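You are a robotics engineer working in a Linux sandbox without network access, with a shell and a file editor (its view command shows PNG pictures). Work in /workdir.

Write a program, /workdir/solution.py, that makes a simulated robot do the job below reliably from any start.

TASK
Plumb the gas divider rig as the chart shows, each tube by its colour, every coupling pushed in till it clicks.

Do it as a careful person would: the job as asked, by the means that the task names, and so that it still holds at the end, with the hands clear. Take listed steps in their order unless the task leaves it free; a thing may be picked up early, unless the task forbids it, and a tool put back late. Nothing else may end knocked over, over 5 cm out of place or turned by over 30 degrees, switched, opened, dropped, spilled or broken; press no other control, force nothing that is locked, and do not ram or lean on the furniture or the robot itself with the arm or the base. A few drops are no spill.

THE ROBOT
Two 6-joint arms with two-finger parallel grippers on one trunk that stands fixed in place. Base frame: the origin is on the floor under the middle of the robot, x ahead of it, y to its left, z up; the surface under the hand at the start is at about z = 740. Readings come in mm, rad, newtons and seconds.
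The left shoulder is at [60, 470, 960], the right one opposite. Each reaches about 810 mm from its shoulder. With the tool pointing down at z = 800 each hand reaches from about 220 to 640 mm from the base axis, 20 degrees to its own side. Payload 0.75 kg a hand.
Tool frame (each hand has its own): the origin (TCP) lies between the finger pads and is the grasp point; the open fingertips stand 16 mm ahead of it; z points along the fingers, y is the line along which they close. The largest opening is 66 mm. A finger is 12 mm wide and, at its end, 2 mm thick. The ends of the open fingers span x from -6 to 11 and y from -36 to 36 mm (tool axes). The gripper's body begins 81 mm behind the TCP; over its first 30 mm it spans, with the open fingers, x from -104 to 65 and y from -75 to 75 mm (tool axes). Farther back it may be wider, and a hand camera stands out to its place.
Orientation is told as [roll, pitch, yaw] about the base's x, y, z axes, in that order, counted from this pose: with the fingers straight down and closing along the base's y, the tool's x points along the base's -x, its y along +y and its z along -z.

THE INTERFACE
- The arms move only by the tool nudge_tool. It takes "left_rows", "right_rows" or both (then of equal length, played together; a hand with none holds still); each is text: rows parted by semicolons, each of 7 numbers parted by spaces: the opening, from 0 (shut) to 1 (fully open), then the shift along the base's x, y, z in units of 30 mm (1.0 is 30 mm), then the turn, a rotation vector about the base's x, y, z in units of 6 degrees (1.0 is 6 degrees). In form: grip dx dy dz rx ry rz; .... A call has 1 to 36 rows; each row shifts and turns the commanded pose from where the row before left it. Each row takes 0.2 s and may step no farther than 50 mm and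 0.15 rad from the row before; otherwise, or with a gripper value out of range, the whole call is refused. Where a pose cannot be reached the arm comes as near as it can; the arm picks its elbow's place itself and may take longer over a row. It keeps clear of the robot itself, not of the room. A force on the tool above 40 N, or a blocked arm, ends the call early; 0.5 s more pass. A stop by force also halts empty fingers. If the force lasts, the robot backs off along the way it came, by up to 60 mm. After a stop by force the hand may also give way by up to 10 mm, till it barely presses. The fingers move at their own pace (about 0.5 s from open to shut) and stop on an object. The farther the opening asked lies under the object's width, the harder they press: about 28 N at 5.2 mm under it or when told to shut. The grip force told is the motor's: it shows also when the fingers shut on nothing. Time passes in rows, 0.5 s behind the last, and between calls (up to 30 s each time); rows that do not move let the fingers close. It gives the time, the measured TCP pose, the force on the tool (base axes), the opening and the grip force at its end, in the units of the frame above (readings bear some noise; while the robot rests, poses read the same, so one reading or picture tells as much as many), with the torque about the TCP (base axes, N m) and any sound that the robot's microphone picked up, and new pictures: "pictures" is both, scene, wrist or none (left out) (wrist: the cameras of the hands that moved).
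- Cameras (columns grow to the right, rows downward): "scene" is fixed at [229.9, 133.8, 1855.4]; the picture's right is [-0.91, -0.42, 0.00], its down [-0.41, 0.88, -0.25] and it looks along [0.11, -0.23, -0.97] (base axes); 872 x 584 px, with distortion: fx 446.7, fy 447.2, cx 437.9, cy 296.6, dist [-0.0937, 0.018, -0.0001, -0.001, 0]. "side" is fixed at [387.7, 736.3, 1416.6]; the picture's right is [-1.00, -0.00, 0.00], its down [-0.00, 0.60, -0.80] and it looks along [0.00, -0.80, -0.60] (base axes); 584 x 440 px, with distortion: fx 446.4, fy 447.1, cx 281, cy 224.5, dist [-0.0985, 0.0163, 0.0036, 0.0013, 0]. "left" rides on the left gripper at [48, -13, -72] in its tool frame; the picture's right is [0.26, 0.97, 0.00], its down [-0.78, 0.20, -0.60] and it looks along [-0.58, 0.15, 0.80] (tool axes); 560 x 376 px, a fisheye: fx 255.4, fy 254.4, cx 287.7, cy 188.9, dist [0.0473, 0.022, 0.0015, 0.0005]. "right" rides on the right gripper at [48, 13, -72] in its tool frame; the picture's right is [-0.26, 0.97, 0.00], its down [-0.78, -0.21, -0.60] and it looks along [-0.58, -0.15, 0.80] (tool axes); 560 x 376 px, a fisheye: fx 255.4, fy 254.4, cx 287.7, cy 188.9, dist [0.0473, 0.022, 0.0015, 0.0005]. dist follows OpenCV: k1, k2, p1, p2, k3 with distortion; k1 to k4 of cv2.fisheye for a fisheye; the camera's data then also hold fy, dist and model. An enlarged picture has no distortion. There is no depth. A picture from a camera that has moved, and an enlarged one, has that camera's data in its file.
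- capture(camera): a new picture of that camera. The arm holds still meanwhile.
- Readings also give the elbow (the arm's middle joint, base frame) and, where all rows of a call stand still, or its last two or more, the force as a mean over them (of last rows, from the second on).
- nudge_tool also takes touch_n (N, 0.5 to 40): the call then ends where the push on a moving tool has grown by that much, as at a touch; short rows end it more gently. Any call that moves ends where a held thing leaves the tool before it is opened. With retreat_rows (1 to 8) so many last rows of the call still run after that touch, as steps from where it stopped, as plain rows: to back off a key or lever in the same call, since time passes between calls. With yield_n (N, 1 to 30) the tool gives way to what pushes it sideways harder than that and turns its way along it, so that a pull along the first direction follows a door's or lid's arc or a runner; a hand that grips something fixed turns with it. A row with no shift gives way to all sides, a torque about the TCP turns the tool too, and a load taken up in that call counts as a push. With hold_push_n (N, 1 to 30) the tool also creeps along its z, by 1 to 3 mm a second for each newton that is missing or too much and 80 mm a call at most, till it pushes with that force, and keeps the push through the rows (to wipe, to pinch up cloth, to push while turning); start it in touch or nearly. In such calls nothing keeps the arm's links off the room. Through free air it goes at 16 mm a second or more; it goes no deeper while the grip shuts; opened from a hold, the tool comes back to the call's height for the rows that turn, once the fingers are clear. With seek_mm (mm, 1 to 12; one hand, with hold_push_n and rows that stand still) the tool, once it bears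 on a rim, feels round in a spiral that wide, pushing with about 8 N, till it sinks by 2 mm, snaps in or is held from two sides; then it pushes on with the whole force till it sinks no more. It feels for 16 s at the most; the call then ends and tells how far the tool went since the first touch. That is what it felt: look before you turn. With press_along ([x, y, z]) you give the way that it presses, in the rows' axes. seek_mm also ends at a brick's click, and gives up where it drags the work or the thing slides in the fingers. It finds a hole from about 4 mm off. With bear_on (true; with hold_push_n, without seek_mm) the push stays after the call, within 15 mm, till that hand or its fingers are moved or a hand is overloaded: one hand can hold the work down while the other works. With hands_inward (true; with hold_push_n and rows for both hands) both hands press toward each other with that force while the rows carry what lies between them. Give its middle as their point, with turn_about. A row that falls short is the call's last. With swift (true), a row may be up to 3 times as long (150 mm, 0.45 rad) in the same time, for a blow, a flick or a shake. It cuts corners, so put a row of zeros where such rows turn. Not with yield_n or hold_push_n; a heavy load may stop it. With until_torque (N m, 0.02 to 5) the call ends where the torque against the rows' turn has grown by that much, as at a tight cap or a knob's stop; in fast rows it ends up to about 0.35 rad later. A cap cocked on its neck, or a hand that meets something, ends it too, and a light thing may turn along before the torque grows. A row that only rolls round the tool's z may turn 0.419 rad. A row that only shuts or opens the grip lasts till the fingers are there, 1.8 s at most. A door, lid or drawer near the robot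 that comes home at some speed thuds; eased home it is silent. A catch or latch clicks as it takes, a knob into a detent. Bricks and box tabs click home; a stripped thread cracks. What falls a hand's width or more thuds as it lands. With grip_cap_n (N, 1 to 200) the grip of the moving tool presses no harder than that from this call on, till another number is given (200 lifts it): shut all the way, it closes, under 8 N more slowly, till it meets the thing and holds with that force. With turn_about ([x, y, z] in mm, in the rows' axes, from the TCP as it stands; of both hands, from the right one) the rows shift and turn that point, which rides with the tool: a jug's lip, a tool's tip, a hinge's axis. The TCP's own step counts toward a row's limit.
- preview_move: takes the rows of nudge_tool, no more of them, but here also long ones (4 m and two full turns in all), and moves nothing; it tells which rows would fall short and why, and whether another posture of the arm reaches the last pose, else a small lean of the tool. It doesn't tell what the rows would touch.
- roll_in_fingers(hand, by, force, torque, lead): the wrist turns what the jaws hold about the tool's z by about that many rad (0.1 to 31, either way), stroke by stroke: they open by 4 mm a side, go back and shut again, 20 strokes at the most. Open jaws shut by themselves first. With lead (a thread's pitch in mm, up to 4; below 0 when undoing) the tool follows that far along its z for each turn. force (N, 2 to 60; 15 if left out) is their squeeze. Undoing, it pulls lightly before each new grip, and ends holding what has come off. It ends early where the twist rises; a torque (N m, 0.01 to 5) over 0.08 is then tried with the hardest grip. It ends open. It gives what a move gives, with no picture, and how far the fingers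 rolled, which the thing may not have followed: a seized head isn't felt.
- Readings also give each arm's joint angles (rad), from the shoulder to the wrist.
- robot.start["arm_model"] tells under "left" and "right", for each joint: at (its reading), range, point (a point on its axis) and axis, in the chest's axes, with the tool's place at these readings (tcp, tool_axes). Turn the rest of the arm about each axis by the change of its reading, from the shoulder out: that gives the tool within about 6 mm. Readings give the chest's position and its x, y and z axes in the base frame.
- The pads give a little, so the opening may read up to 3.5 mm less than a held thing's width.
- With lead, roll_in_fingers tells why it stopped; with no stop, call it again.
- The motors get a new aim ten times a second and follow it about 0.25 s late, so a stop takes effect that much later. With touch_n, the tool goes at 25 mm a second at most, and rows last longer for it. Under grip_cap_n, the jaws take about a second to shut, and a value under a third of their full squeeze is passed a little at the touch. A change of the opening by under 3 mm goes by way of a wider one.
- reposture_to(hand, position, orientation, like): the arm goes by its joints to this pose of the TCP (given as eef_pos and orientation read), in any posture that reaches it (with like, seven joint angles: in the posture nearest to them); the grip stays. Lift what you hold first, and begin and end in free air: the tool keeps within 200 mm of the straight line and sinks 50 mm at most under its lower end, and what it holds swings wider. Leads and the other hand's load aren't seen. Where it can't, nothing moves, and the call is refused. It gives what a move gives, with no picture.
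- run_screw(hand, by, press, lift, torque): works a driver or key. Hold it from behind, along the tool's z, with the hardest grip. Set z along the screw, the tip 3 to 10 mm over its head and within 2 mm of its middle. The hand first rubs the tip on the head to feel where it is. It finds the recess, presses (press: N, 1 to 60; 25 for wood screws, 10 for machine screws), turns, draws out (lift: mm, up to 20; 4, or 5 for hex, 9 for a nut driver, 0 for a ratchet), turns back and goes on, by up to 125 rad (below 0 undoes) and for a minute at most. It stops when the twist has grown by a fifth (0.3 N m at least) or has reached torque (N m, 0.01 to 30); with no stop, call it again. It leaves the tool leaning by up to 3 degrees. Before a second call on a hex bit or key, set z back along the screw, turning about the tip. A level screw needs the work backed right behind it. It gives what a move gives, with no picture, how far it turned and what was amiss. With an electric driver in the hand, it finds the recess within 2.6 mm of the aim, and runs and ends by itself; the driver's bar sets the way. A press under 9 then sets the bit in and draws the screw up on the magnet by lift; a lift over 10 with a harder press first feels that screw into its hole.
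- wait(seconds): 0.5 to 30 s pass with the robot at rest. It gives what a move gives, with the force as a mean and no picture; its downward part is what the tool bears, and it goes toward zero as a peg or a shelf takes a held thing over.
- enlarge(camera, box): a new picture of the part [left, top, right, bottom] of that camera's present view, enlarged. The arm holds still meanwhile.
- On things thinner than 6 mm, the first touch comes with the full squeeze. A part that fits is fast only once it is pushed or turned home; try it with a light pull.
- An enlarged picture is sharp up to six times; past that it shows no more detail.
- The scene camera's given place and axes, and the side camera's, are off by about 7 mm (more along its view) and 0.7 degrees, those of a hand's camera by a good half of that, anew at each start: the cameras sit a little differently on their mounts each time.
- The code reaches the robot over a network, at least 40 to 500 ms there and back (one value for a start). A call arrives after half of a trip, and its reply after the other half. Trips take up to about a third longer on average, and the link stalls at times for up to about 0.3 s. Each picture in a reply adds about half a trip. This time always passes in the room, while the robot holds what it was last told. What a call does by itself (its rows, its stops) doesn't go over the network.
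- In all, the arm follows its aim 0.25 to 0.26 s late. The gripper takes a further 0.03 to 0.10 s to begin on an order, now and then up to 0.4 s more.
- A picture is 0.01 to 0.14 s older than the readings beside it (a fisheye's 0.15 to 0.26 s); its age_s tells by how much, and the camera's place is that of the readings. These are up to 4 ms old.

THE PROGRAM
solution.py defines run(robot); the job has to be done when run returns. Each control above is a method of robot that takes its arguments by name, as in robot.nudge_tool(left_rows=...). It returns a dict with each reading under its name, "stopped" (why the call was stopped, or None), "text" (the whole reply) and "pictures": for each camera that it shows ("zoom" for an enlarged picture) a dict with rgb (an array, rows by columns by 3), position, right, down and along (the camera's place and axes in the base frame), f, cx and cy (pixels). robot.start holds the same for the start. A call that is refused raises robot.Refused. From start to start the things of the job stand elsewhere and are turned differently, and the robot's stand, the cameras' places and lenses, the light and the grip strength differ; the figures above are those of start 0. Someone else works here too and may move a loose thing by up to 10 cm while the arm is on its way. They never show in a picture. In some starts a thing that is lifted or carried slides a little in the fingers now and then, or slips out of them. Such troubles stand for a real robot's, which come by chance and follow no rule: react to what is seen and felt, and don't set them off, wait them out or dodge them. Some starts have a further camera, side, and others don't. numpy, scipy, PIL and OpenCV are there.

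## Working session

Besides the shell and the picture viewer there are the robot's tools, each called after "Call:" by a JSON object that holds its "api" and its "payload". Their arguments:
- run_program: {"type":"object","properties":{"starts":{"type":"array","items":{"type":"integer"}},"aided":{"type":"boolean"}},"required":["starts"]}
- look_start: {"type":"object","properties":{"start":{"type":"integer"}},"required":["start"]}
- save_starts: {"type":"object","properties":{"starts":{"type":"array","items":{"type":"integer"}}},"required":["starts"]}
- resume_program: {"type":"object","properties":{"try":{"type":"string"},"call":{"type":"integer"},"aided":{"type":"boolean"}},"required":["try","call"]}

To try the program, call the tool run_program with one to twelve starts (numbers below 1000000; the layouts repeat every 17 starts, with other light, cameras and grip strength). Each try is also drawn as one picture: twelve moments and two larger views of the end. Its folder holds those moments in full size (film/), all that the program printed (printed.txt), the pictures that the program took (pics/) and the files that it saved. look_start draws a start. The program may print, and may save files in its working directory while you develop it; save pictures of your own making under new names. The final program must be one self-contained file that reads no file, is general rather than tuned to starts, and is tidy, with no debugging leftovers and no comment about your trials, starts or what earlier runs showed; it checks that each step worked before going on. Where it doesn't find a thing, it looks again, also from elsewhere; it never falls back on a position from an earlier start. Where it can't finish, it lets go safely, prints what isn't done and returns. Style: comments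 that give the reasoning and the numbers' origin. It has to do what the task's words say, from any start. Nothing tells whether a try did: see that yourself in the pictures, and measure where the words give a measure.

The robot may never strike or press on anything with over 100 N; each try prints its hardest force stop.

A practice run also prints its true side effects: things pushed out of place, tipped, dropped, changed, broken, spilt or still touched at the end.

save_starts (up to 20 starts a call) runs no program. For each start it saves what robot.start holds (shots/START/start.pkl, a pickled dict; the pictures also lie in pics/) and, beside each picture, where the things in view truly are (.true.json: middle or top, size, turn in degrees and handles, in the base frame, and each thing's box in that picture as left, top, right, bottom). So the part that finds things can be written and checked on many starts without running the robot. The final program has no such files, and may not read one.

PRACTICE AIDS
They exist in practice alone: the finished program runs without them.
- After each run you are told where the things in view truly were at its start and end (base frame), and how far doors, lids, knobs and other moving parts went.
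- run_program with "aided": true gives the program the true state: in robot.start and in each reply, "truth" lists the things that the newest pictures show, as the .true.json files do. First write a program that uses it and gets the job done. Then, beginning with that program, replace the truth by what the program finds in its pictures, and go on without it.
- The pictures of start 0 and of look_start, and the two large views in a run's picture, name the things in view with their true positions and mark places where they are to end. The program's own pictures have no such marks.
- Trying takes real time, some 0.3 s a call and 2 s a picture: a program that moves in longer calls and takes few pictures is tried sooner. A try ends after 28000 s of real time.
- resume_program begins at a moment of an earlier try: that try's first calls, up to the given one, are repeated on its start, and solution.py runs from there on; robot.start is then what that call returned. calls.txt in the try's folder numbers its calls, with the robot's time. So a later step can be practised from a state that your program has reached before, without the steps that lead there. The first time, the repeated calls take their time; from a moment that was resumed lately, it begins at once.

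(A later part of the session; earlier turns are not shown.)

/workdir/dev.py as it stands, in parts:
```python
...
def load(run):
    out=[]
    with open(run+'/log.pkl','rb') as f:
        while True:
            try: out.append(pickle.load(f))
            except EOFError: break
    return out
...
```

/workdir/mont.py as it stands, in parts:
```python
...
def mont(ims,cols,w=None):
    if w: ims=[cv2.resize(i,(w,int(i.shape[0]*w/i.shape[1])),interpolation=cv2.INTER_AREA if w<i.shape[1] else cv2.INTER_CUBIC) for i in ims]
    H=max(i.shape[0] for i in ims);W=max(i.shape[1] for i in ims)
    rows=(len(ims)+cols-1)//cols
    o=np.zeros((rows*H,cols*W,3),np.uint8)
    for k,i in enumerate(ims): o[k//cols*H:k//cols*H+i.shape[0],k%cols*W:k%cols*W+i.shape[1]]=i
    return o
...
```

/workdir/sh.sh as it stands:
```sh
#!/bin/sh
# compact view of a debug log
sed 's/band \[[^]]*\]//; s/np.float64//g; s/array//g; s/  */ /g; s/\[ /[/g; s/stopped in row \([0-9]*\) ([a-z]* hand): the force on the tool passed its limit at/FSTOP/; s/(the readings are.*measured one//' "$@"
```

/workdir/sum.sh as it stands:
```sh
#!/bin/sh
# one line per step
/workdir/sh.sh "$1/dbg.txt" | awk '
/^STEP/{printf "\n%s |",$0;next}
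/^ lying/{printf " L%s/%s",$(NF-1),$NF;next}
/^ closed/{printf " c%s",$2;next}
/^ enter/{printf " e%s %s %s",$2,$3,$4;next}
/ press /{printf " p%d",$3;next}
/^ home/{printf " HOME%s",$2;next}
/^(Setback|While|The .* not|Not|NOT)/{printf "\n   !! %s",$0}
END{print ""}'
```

```bash
cd /workdir; ./sh.sh runs/014_start0/dbg.txt; ./sh.sh runs/013_start0/dbg.txt | sed -n 60,110p
```

```text
 1 press -8.0 [0.2 0.3 -0.1] [0.3 -0.1 -0.3] F [-3.6 0.3 -0.5] [([548.0, -80.0, 780.0], -90.0, 91)]
 2 press -16.0 [-0.1 0.3 -0.2] [0.2 -0.3 -0.3] F [13.3 10.2 -0.2] [([548.0, -80.0, 780.0], -90.0, 91)]
 4 press 10.0 [4.6 0. -0.3] [0.3 -0.4 -0. ] F [-35.8 -15.2 8.9] snap [([553.0, -80.0, 780.0], -90.0, 91)]
 6 press -8.0 [-0.2 0.4 -0.3] [0.2 -0.4 -0.2] F [-4.4 -0.4 1.3] [([553.0, -80.0, 780.0], -90.0, 91)]
 7 press -12.0 [-0. 0.3 -0.2] [0.2 -0.2 0.1] F [0.9 1.8 -0.9] [([553.0, -80.0, 780.0], -90.0, 91)]
 8 press -16.0 [-0.1 0.2 -0.2] [0.2 -0.2 0.4] F [1.4 -0.4 -0.7] [([553.0, -80.0, 780.0], -90.0, 91)]
 9 press -21.0 [-0.2 0.4 -0.2] [0.2 -0.4 0.2] F [18. 12.7 -3.1] [([553.0, -80.0, 780.0], -90.0, 91)]
 12 press -8.0 [-0.2 0.2 -0.2] [0.1 -0.4 0.3] F [-5.6 -2.6 -3.2] [([553.0, -80.0, 780.0], -90.0, 91)]
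 13 press -12.0 [-0. 0.1 -0.1] [0.1 -0.4 0.4] F [6.8 7.5 -1.8] [([553.0, -80.0, 780.0], -90.0, 91)]
 14 press -16.0 [-0.1 0.1 -0.1] [0. -0.3 0.4] F [2.4 -0.2 -3.1] [([553.0, -80.0, 780.0], -89.0, 91)]
 15 press -21.0 [0.1 0.2 -0.1] [-0.1 -0.3 0.6] F [9.5 3.5 -4.4] [([553.0, -80.0, 780.0], -89.0, 91)]
 16 press -26.0 [-1.4 0.4 0. ] [0.2 0.2 0.2] F [11.6 2.5 -2.9] [([551.0, -80.0, 780.0], -90.0, 91)]
 17 press -31.0 [-1.9 0.5 -0.3] [0.2 -0. 0.1] F [22.1 8.4 -0.4] [([550.0, -80.0, 780.0], -90.0, 91)]
 18 press -36.0 [-23.8 14.5 -7.5] [-0.6 1.6 1.6] F [5.2 4.9 -1.2] pop [([525.0, -66.0, 773.0], -89.0, 96)]
 25 right [-134.9 -405.9 73.6] err [1.8 0.9 -2.5] [-2.3 0. -0.1] q [59 54 66 -38 56 92] dq [5 30 -44 -4 49 -18] F [-5.9 -11.3 3.3] 30.0 77.8
 lying [-120.2 -411.4 7.5] [-14.8 -2.3] moved [-0.4 0. 0.5] 521 0.99
 27 right [-126. -414.4 34.7] err [-2. -4. -2.4] [-0. 0.2 -0.2] q [56 57 69 -37 49 92] dq [-2 -6 21 -2 -10 9] F [-2.3 -0.6 4.2] 30.0 79.7
 28 right [-125. -412. 17.8] err [-0.9 -1.7 0.7] [-0. -0.1 0. ] q [56 59 68 -38 48 93] dq [0 -7 13 -5 -5 5] F [-8. -13.1 7.1] 30.2 81.2
 closed 12.9
 30 right [-78. -415.1 69.7] err [-0.5 -0.2 -7.2] [-0.1 0.9 -0.3] q [47 49 78 -30 24 74] dq [-2 16 -8 18 2 -9] F [10.8 12.5 -7.4] 12.6 85.0
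 31 right [-57.2 -416.5 55.7] err [-0.7 -1.5 4.8] [0.3 -0.1 0.3] q [46 53 75 -30 22 72] dq [-3 -16 14 11 -7 -16] F [-10.2 -9.7 5.5] 12.6 86.5
 held [(([0.5, 0.1, 12.6]), ([27.9, -0. ]), 0.85), (([0.4, 0.1, 12.6]), ([27.9, -0. ]), 0.85)] [2.7 0. 10.2] 20 364
 port [-0.5 -0. -0.1] 65
 33 right [-47.5 -413.7 50.8] err [-0.6 1.4 0. ] [0.1 -0.3 -0. ] q [45 55 70 -24 25 65] dq [3 0 2 -12 -5 14] F [-12.2 -11.7 4.4] 12.6 88.7
 held [(([0.5, 0.1, 12.4]), ([28.2, 0.1]), 0.83), (([0.4, 0.1, 12.6]), ([27.9, 0. ]), 0.82)] [2.6 0.1 11.4] 22 338
 port [0.3 0.1 -0.5] 81
 35 right [-38.8 -415.3 49.3] err [0.3 -0.4 -1. ] [0.2 0.2 0. ] q [44 56 69 -22 25 62] dq [-3 2 0 10 -3 -9] F [-13. -11.8 3.2] 12.6 90.4
 tip [-5.7 -0.3 -1.1]
 36 right [-27.7 -415. 50.3] err [-1.6 -0. 0. ] [0.1 0.4 -0.2] q [43 58 65 -20 27 60] dq [1 -2 2 10 4 -3] F [-16.3 -14.2 6. ] 12.6 92.3
 enter [5.4 -0.1 -0.2]
 37 press 10.0 [1.3 -0.3 0.2] [-0.1 0. 0. ] F [-18. -10.3 4.4] [([546.0, -80.0, 780.0], -90.0, 90)]
 38 press 16.0 [1.8 -0.4 0. ] [-0.3 0. -0. ] F [-17.9 -5.5 5.3] [([548.0, -80.0, 780.0], -90.0, 91)]
 39 press 21.0 [3.5 -0.5 -0. ] [-0.3 -0.4 0. ] F [-17.6 -2.6 3.1] snap [([552.0, -80.0, 780.0], -90.0, 91)]
 home [11.8 -0.2 0.3]
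 43 right [-35.3 -422.5 100.6] err [-0.1 -0.4 -0.6] [-0.3 0. -0.1] q [43 51 68 -19 31 59] dq [1 1 -1 -6 4 5] F [12.7 11.4 -6.7] 29.7 100.9
The blue tube has clicked into divider AIR.
 44 right [-76.9 -455.6 167.5] err [3.1 4.4 7.5] [1.3 0.2 -0.1] q [41 48 54 -5 69 26] dq [-5 5 -34 21 16 -9] F [-0.8 -0.2 -7.1] 29.7 103.4
 45 right [-156.7 -591.8 164.7] err [-1.7 -1.8 4.7] [-0.1 -0.1 0.4] q [34 21 97 -5 53 20] dq [-1 -14 3 -1 11 -8] F [11.8 9.2 -1.6] 29.7 106.2
 46 right [-209. -800.2 244.5] err [1.7 2.5 5.9] [0.3 -0.9 0.1] q [1 0 106 -2 72 1] dq [5 -10 -11 6 5 2] F [2.8 -0.1 -7.9] 29.7 108.6
 47 left [-80.5 -198.7 151.9] err [-0.5 1.3 -8.1] [0.8 0.4 -0.1] q [-40 48 56 4 70 -27] dq [-1 13 4 7 -3 -1] F [-17.1 15.8 -1.6] 0.0 112.3
 48 left [-153.1 -330.1 157.5] err [1.9 -0.1 -2.5] [0.3 -0.2 0.5] q [-52 54 45 -2 69 -38] dq [0 9 -8 8 1 -10] F [-16. 21.2 -1.5] 0.0 114.7
 seat blue 5 [-2.1 0.4] 566 1
 spot yellow [-124.7 -240.1 7. ] [-133.2 -242.6 7. ] [15. 0.] 713 3
 spot yellow [-159.1 -165.3 7. ] [-160.8 -167.1 7. ] [22. 0.] 731 2
 spot yellow [-111.2 -235.6 7. ] [-122. -238.1 7. ] [-151. 0.] 440 3
 spot yellow [-81.2 -545.1 7. ] [-89.7 -547.6 7. ] [-169. 0.] -73 3
 spot red [-155.8 -108.9 7. ] [-157.6 -109.6 7. ] [13. 0.] 530 2
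 spot red [-176.9 -34.5 29. ] [-173.9 -30.8 7. ] [13. 0.] 566 1
 spot blue [-99.9 -333.3 7. ] [-99.2 -333.3 7. ] [-20. 0.] 580 3
 spot green [-70.8 -734.6 7. ] [-75. -732.8 7. ] [-24. 0.] 462 3
 spot green [-106.4 -805.8 7. ] [-107.4 -805.8 7. ] [-25. 0.] 499 3
 spot purple [-116.2 -470.9 7. ] [-117. -470.9 7. ] [11. 0.] 604 3
 spot purple [-100.8 -549.5 7. ] [-102.6 -549.5 7. ] [11. 0.] 603 3
 option 0.09 red [-174. -31. 7.] 0 ('left', 0.09) 0.0 []
 option 1.12 green [-75. -733. 7.] 6 ('right', 0.05) 0.0 []
 option 1.58 blue [-99. -333. 7.] 3 ('left', 0.08) 0.0 ['yellow']
 option 2.00 yellow [-161. -167. 7.] 1 ('left', 0.0) 0.0 ['red']
 option 2.01 yellow [-133. -243. 7.] 2 ('left', 0.03) 0.0 []
STEP 48 red [-174. -31. 7.] 13 -> 0 left [25. 0.] 0 0.09 -2 [15. 15.] -1.0
 49 left [-193. -34.6 83.2] err [-2.4 0. 7.1] [0.2 -0.3 -0.4] q [-40 23 120 45 29 -91] dq [-8 -26 7 -13 16 19] F [10.2 -10.8 -6.4] 30.0 122.2
 lying [-174.9 -31. 8. ] [12.6 -1.5] moved [-1. -0.2 1. ] 541 0.99
 51 left [-178.7 -31.7 37.6] err [-0.7 -0. 0.6] [-0.1 -0.3 0. ] q [-37 32 118 53 23 -98] dq [-2 -4 6 18 -3 -21] F [-10. 5.2 7.5] 30.0 124.2
 52 left [-178.4 -31.3 18.3] err [-0.4 0.4 1.3] [-0.1 -0.1 0.1] q [-37 35 118 60 21 -105] dq [0 -5 3 -1 1 -1] F [-10.3 4.5 10.1] 30.2 126.1
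 closed 12.9
 54 left [-79.3 -1.5 75.2] err [-2.8 -1.5 -2.2] [-0.4 0.7 -0.3] q [-22 33 104 23 22 -42] dq [0 2 3 -33 -1 32] F [-13.5 4. 4.9] 12.9 130.7
```

```bash
cd /workdir; ls shots | head -30; ls shots/1 shots/1/pics; cat mont.py; python3 - <<'E'
import json,glob
for s in range(17):
    T=json.load(open(glob.glob(f'shots/{s}/pics/*scene.true.json')[0]))
    T=T if isinstance(T,list) else T.get('things',T)
    print(s,' | '.join('%s %d %d %d'%(t['name'][0],*t['centre'][:2],t['yaw']+90) for t in sorted((t for t in T if 'coupling' in t['name']),key=lambda t:-t['centre'][1])))
E
```

```text
0
1
10
11
12
13
14
15
16
17
18
19
2
3
4
5
6
7
8
9
shots/1:
pics
start.pkl

shots/1/pics:
000_left.json
000_left.png
000_left.true.json
000_right.json
000_right.png
000_right.true.json
000_scene.json
000_scene.png
000_scene.true.json
000_side.json
000_side.png
000_side.true.json
import sys,cv2,numpy as np
def mont(ims,cols,w=None):
    if w: ims=[cv2.resize(i,(w,int(i.shape[0]*w/i.shape[1])),interpolation=cv2.INTER_AREA if w<i.shape[1] else cv2.INTER_CUBIC) for i in ims]
    H=max(i.shape[0] for i in ims);W=max(i.shape[1] for i in ims)
    rows=(len(ims)+cols-1)//cols
    o=np.zeros((rows*H,cols*W,3),np.uint8)
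    for k,i in enumerate(ims): o[k//cols*H:k//cols*H+i.shape[0],k%cols*W:k%cols*W+i.shape[1]]=i
    return o
if __name__=='__main__':
    out,cols,w=sys.argv[1],int(sys.argv[2]),int(sys.argv[3])
    ims=[]
    for f in sys.argv[4:]:
        i=cv2.imread(f); cv2.putText(i,f.split('/')[-1][:-4],(4,16),0,0.55,(0,255,255),1); ims.append(i)
    cv2.imwrite(out,mont(ims,cols,w))
0 r 393 302 12 | r 410 223 12 | y 407 167 21 | y 435 91 16 | b 467 -3 -12 | b 448 -81 -14 | p 450 -139 11 | p 465 -217 11 | g 492 -402 -24 | g 459 -476 -24
1 r 403 289 23 | r 434 216 23 | y 411 78 14 | y 431 1 14 | b 457 -188 8 | p 443 -229 11 | b 469 -267 8 | p 455 -308 10 | g 470 -377 12 | g 486 -455 12
2 r 477 234 -24 | r 445 161 -24 | y 490 63 -17 | y 467 -13 -17 | b 470 -85 -4 | b 464 -165 -4 | p 484 -289 -6 | g 410 -359 -1 | p 476 -369 -6 | g 409 -439 -1
3 r 497 225 -30 | r 457 156 -30 | y 459 11 25 | y 493 -61 25 | b 419 -146 20 | b 445 -222 18 | p 414 -268 14 | p 430 -347 10 | g 482 -500 -30 | g 442 -570 -30
4 r 435 376 21 | r 464 301 21 | y 394 197 14 | y 413 120 14 | b 433 48 -32 | b 375 -16 -22 | p 492 -166 -32 | p 450 -234 -32 | g 442 -287 -22 | g 411 -361 -22
5 r 467 347 23 | r 499 273 23 | y 426 124 13 | y 444 46 13 | b 432 -15 10 | b 445 -94 10 | p 511 -171 4 | p 517 -250 4 | g 460 -308 16 | g 483 -385 16
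6 r 514 279 -15 | r 493 202 -15 | y 439 106 29 | y 476 35 25 | b 457 -67 -3 | b 453 -148 -5 | p 514 -234 -17 | g 389 -298 10 | p 490 -310 -18 | g 406 -374 12
7 r 406 243 29 | r 445 173 29 | y 480 114 28 | y 518 43 28 | b 471 -44 36 | b 518 -108 36 | p 498 -268 3 | p 503 -347 3 | g 391 -349 33 | g 436 -417 34
8 r 510 245 -29 | r 471 175 -29 | y 524 -18 -12 | y 507 -97 -12 | b 428 -111 7 | b 438 -191 7 | p 538 -278 -2 | p 536 -358 -2 | g 409 -411 -9 | g 396 -490 -9
9 r 464 249 -13 | r 446 171 -13 | y 482 69 -9 | y 469 -10 -9 | b 498 -117 -6 | p 521 -164 -1 | b 489 -197 -6 | p 520 -244 -1 | g 462 -370 28 | g 499 -441 28
10 r 496 345 20 | r 523 270 20 | y 481 141 -16 | y 457 64 -19 | b 516 8 -40 | b 465 -53 -40 | g 433 -212 4 | p 530 -233 7 | g 423 -310 -7 | p 538 -312 6
11 r 428 142 -6 | y 521 127 -9 | r 420 63 -6 | y 509 48 -9 | b 446 -72 15 | b 456 -150 16 | p 501 -280 -34 | p 485 -316 -9 | g 505 -436 -36 | g 458 -501 -36
12 r 425 273 -2 | r 421 196 -2 | y 409 140 -30 | y 374 73 -28 | b 439 72 2 | b 442 -8 2 | p 427 -61 -6 | p 420 -140 -6 | g 482 -318 -17 | g 459 -394 -17
13 r 382 159 21 | r 411 84 21 | y 490 72 -9 | y 478 -7 -9 | b 497 -85 13 | b 514 -163 12 | p 472 -257 -25 | g 510 -330 -30 | p 445 -332 -24 | g 469 -399 -30
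14 r 455 309 11 | r 470 230 11 | y 412 47 38 | y 461 -16 38 | b 430 -99 9 | b 436 -178 3 | p 451 -236 -18 | p 427 -312 -18 | g 454 -361 24 | g 487 -434 24
15 r 414 363 7 | r 424 283 7 | y 440 129 -5 | y 398 56 -1 | b 406 -16 -20 | b 380 -93 -21 | p 460 -215 9 | p 474 -291 3 | g 466 -372 -35 | g 420 -438 -34
16 r 421 336 -24 | r 389 263 -24 | y 468 131 -8 | y 456 52 -8 | b 423 -137 10 | p 436 -181 5 | b 437 -216 9 | p 438 -261 3 | g 445 -377 -15 | g 424 -454 -15
```

```bash
cd /workdir; cat > t13.py <<'E'
import json,cv2,numpy as np,sys
from mont import mont
def top(f,k=0.9):
    j=json.load(open(f[:-4]+'.json'));im=cv2.imread(f)
    xs=np.arange(640,120,-1/k);ys=np.arange(200,-620,-1/k)
    P=np.stack([*np.meshgrid(xs,ys,indexing='ij'),np.full((len(xs),len(ys)),742.)],-1)
    R=np.array([j['right'],j['down'],j['along']]);L=(P-j['position'])@R.T
    K=np.array([[j['f'],0,j['cx']],[0,j.get('fy',j['f']),j['cy']],[0,0,1]])
    uv=cv2.projectPoints(L.reshape(-1,3),np.zeros(3),np.zeros(3),K,np.array(j['dist']))[0].reshape(len(xs),len(ys),2).astype(np.float32)
    return cv2.remap(im,uv[...,0],uv[...,1],cv2.INTER_CUBIC)
if __name__=='__main__':
    ims=[]
    for s in sys.argv[1:]:
        i=top(f'shots/{s}/pics/000_scene.png');cv2.putText(i,s,(5,25),0,1,(0,255,255),2);ims.append(i)
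    cv2.imwrite('v/a.png',mont(ims,2))
E
python3 t13.py 1 9 16 11 12 13 3 14; ls runs/013_start11 runs/013_start11/film | head -50
```

```text
runs/013_start11:
cal.pkl
calls.txt
dbg.txt
film
film.png
log.pkl
map024.png
map049.png
map073.png
map097.png
map123.png
map150.png
map177.png
map204.png
map231.png
map275.png
map301.png
map317.png
map336.png
map355.png
map375.png
map395.png
map414.png
map435.png
map454.png
map474.png
map500.png
pics
printed.txt
solution.py

runs/013_start11/film:
00_0s.png
01_37s.png
02_77s.png
03_115s.png
04_163s.png
05_230s.png
06_356s.png
07_492s.png
08_645s.png
09_757s.png
10_888s.png
11_1008s.png
```

View /workdir/v/a.png

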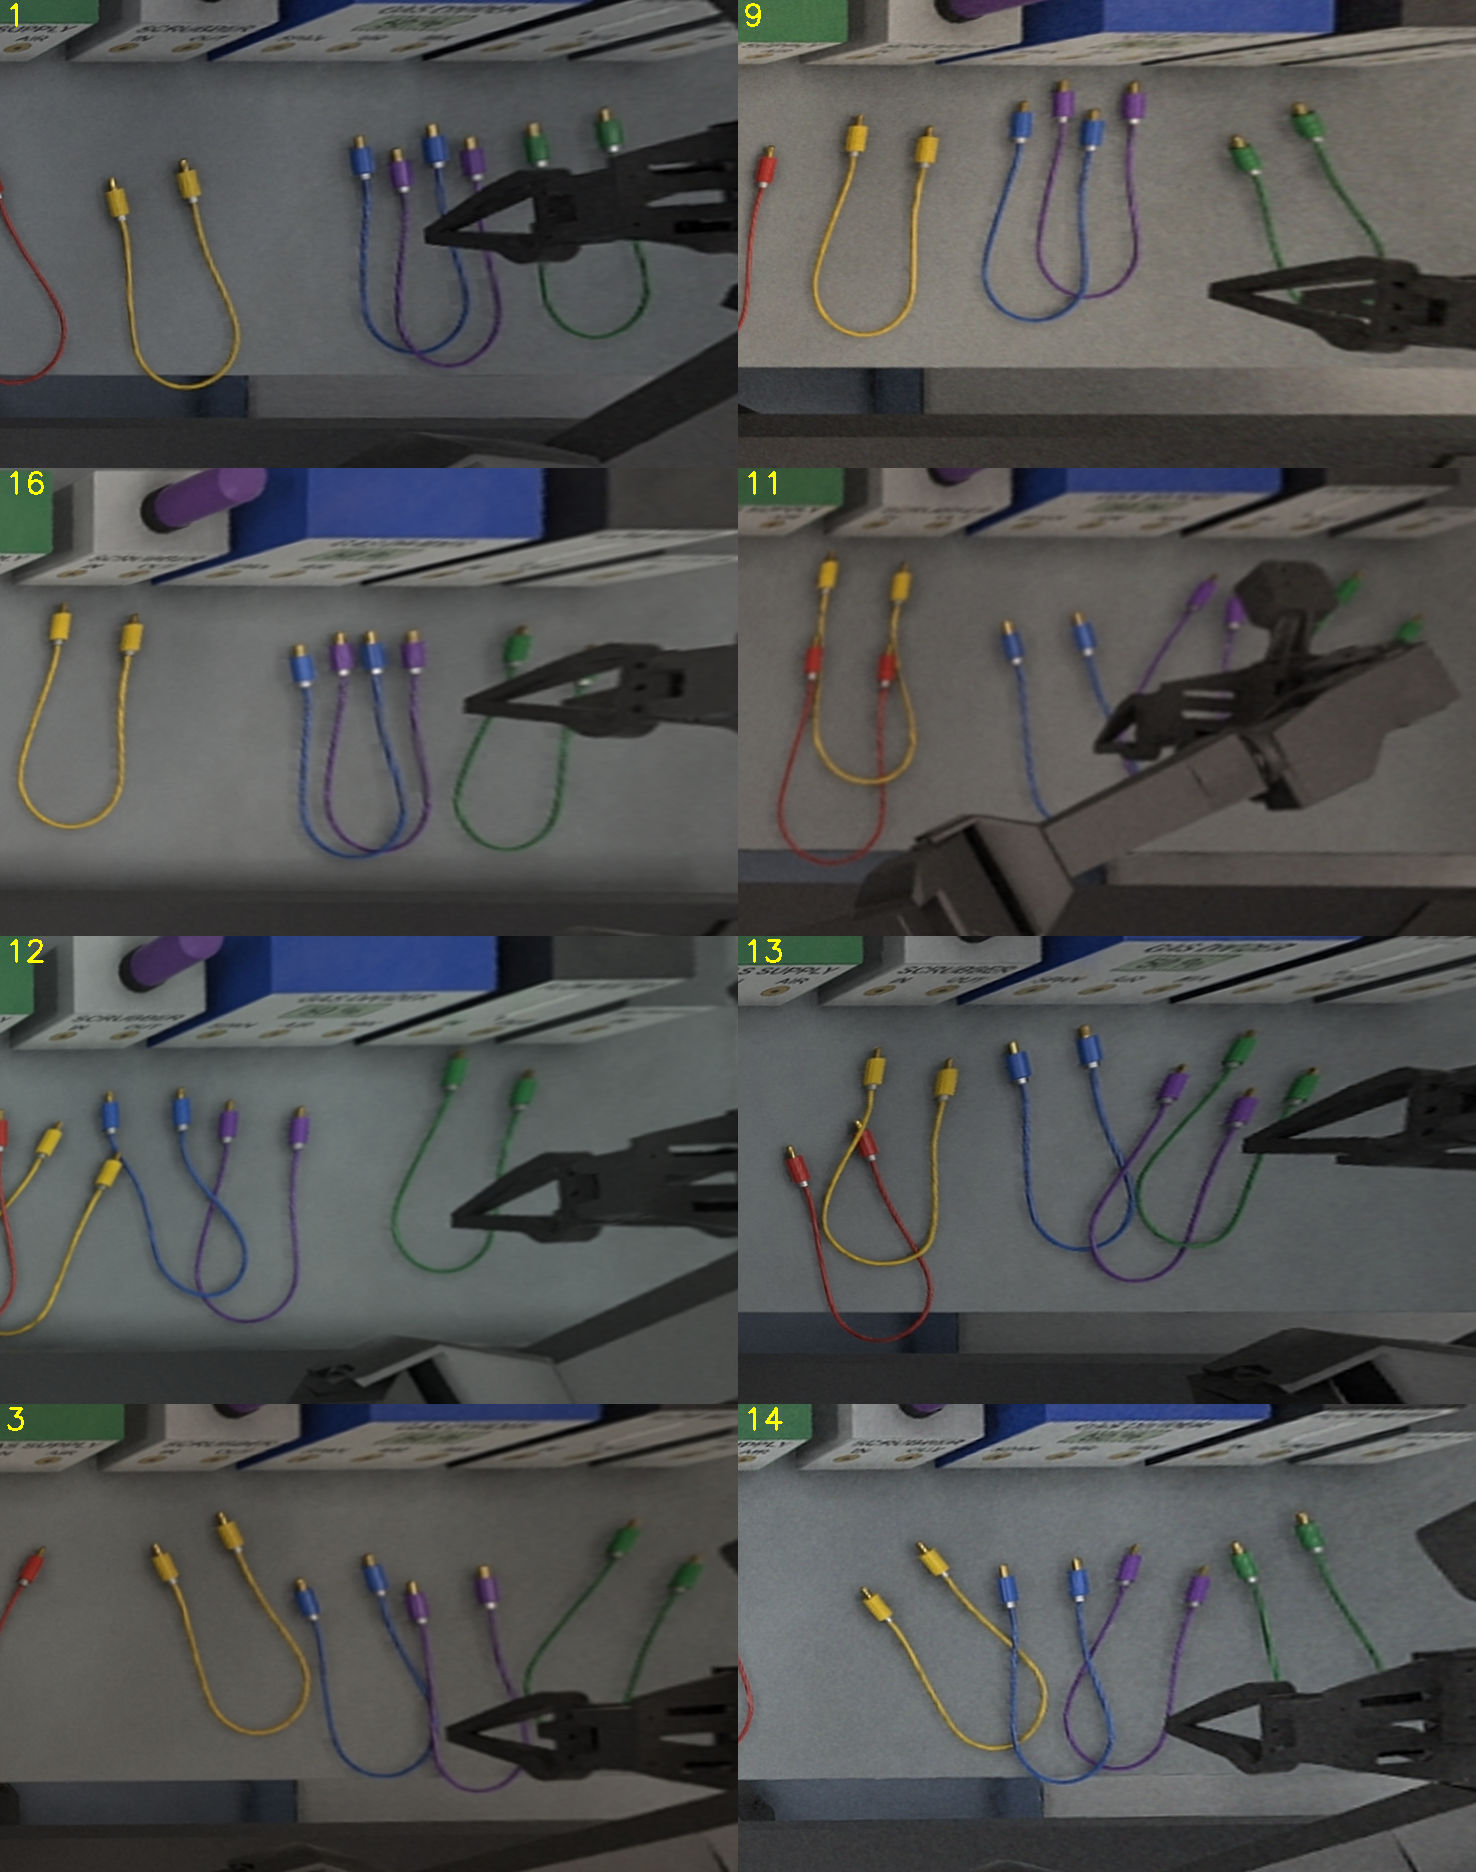

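View /workdir/runs/013_start11/film.png

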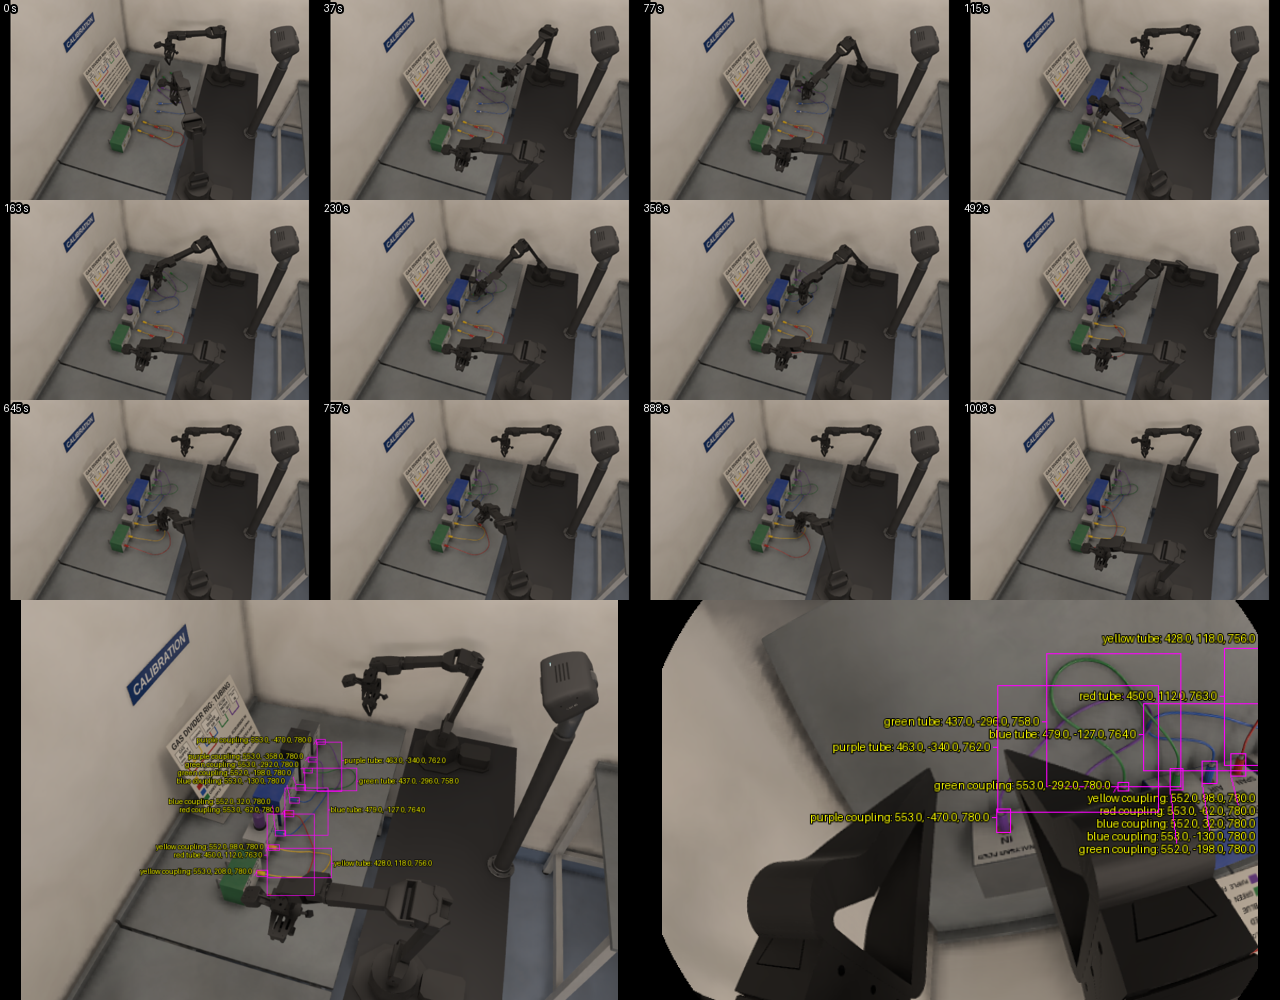

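```bash
cd /workdir; ./sum.sh runs/013_start11 | cut -c1-230; ./sum.sh runs/013_start0 | cut -c1-200; python3 mont.py v/a.png 2 760 runs/013_start11/map{024,049,073,097,123,150,177,204,275,301,317,336,355,375,474,500}.png
```

```text
STEP 24 blue [-111. -433. 7.] 15 -> 5 right [25. 0.] 0 0.09 -2 [15. 15.] -1.0 | L494/1.0 c12.8 e[7. -0.3 -0.1] p10 p16 p21
   !! While pushing, the right arm FSTOP 40 N  HOME[14.
STEP 49 purple [-83. -597. 7.] -9 -> 9 right [25. 0.] -10 0.21 -2 [15. 15.] -1.0 | L507/1.0 c12.8 e[5.3 -0.3 -0.3] p10 p16 p21 HOME[13.7
STEP 73 purple [-36. -556. 7.] -42 -> 8 right [45. 0.] 0 0.67 -2 [15. 15.] -1.0 | L436/0.99 c12.8 e[5.8 -0.2 -0.5] p10 p16 p21 p26 HOME[12.4
STEP 97 green [-62. -716. 7.] -35 -> 6 right [30. 0.] 0 0.0 -2 [15. 15.] -1.0 | L481/0.97 c12.8 e[5.5 -0.2 -0.4] p10 p16 p21 HOME[13.
STEP 123 green [-109. -781. 7.] -37 -> 7 right [25. 0.] -10 0.14 -2 [15. 15.] -1.0 | L485/0.99 c12.8 e[6.1 -0.1 -0.7] p10 p16 p21 p26
   !! While pushing, the right arm FSTOP 40 N  HOME[15.5
STEP 150 red [-139. -140. 7.] -7 -> 0 left [25. 0.] 0 0.03 -2 [15. 8.8] 3.0 | L529/0.94 c12.8 e[5.7 -0.3 -0.1] p10 p16 p21 HOME[13.4
STEP 177 yellow [-59. -234. 7.] -9 -> 2 left [40. 0.] 0 0.05 -2 [15. 15.] -1.0 | L428/1.0 c12.8 e[5.2 -0.3 0.1] p10 p16 p21 p26 HOME[13.1
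STEP 204 yellow [-47. -154. 7.] -11 -> 1 left [30. 0.] 0 0.0 -2 [15. 15.] -1.0 | L471/1.0 c12.8 e[5.9 -0.5 -0.3] p10 p16 p21 HOME[13.4
STEP 231 blue [-122. -356. 7.] 69 -> 3 right [45. 0.] 10 0.76 -2 [15. 15.] -1.0 | L418/1.0 c12.8 e[3.4 0.4 -0.1] p10 p16 p21 p26 p31 p36
   !! Setback: the right arm FSTOP 40 N 
STEP 275 blue [-75. -254. 7.] 49 -> 3 right [45. 0.] -20 1.24 -2 [15. 15.] -1.0 | L460/1.0 c12.8 e[5.5 0.4 -0.1] p10 p16 p21 p26 HOME[10.7
STEP 301 red [-145. -218. 7.] -40 -> 4 park [-170. -192. 7.] 29 left [15. 0.] 0 0.0 -2 [8.8 8.8] 3.0 | L454/0.87 c2.3
   !! Setback: the fingers shut to 2.3 mm on the red coupling
STEP 317 red [-139. -214. 7.] -42 -> 4 park [-170. -192. 7.] 29 left [15. 0.] 0 0.0 -7 [15. 8.8] 3.0 | L506/0.87 c12.8
STEP 336 red [-163. -196. 7.] -7 -> 4 park [-170. -182. 7.] 29 left [15. 0.] 0 0.0 -7 [15. 13.2] -1.0 | L489/1.0 c12.8
STEP 355 red [-167. -185. 7.] -2 -> 4 park [-170. -242. 7.] 0 left [15. 0.] 0 0.0 -2 [15. 14.6] -1.0 | L486/1.0 c12.8
STEP 375 red [-166. -246. 7.] -29 -> 4 park [-170. -192. 7.] 29 left [15. 0.] 0 0.0 -2 [8.8 15. ] 3.0 | L521/0.99 c12.8
STEP 395 red [-163. -195. 7.] -18 -> 4 park [-190. -242. 7.] 0 left [15. 0.] 0 0.0 -7 [15. 8.8] 3.0 | L480/0.89 c12.8
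STEP 414 red [-184. -247. 7.] -40 -> 4 park [-170. -192. 7.] 29 left [15. 0.] 0 0.0 -2 [8.8 15. ] 3.0 | L391/0.91 c12.8
STEP 435 red [-165. -192. 7.] -9 -> 4 park [-170. -182. 7.] 29 left [15. 0.] 0 0.0 -2 [15. 15.] -1.0 | L501/0.99 c12.8
STEP 454 red [-165. -182. 7.] -11 -> 4 park [-110. -282. 7.] 0 left [45. 0.] 0 0.31 -2 [15. 15.] -1.0 | L469/1.0 c12.8
STEP 474 red [-107. -281. 7.] -18 -> 4 right [45. 0.] 20 0.65 -2 [15. 15.] -1.0 | L433/1.0 c12.8 e[4.8 0.2 0.1] p10 p16 p21 p26 HOME[11.9

STEP 24 blue [-120. -411. 7.] -15 -> 5 right [30. 0.] 0 0.06 -2 [15. 15.] -1.0 | L521/0.99 c12.9 e[5.4 -0.1 -0.2] p10 p16 p21 HOME[11.8
STEP 48 red [-174. -31. 7.] 13 -> 0 left [25. 0.] 0 0.09 -2 [15. 15.] -1.0 | L541/0.99 c12.9 e[6. -0.1 -0.3] p10 p16 p21 HOME[13.1
STEP 70 yellow [-161. -167. 7.] 22 -> 1 left [30. 0.] 0 0.0 -2 [15. 15.] -1.0 | L468/0.99 c12.9 e[5.7 0.1 -0.2] p10 p16 p21 p26 HOME[13.3
STEP 94 yellow [-132. -241. 7.] -17 -> 2 left [35. 0.] 0 0.05 -2 [15. 15.] -1.0 | L482/0.99 c12.9 e[6.3 0. 0. p10 p16 p21 HOME[13.1
STEP 119 blue [-99. -333. 7.] -20 -> 3 left [40. 0.] 0 0.08 -2 [15. 15.] -1.0 | L482/1.0 c12.9 e[6.5 -0.2 -0.4] p10 p16 p21 HOME[11.9
STEP 145 green [-75. -732. 7.] -23 -> 6 right [35. 0.] 0 0.08 -2 [15. 15.] -1.0 | L493/1.0 c12.6 e[5.5 -0.2 -0.2] p10 p16 p21 HOME[14.4
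STEP 170 purple [-103. -550. 7.] 11 -> 9 right [20. 0.] 0 0.11 -2 [15. 15.] -1.0 | L469/0.99 c12.6 e[7. -0.1 0.2] p10 p16 p21 HOME[13.2
STEP 196 red [-156. -110. 7.] 4 -> 4 left [35. 0.] 0 0.46 -2 [15. 15.] -1.0 | L500/0.99 c12.9 e[5.8 -0.5 -0.4] p10 p16 p21 HOME[13.6
STEP 221 purple [-115. -471. 7.] 38 -> 8 park [-110. -532. 7.] 0 right [15. 0.] 0 0.0 -2 [15. 12.2] -1.0 | L488/1.0 c12.9
STEP 240 green [-106. -803. 7.] -63 -> 7 right [30. 0.] 0 0.0 -2 [15. 15.] -1.0 | L466/1.0 c12.9 e[4.8 -0.2 -1.1] p10 p16 p21 p26 HOME[14.1
STEP 267 purple [-100. -527. 7.] 45 -> 8 park [-150. -522. 7.] 0 right [15. 0.] 0 0.0 -2 [8.8 8.8] 3.0 | L501/0.97 c12.9
STEP 287 purple [-143. -515. 7.] 37 -> 8 right [25. 0.] -20 1.38 -2 [15. 15.] -1.0 | L496/0.97 c12.9
   !! Setback: the purple coupling has slid too far in the fingers
STEP 308 purple [-64. -637. 7.] 2 -> 8 right [30. 0.] -20 0.89 -2 [15. 15.] -1.0 | L521/0.99 c12.9 e[5.9 -0.2 -0.3] p10 p16 p21 HOME[14.2
```

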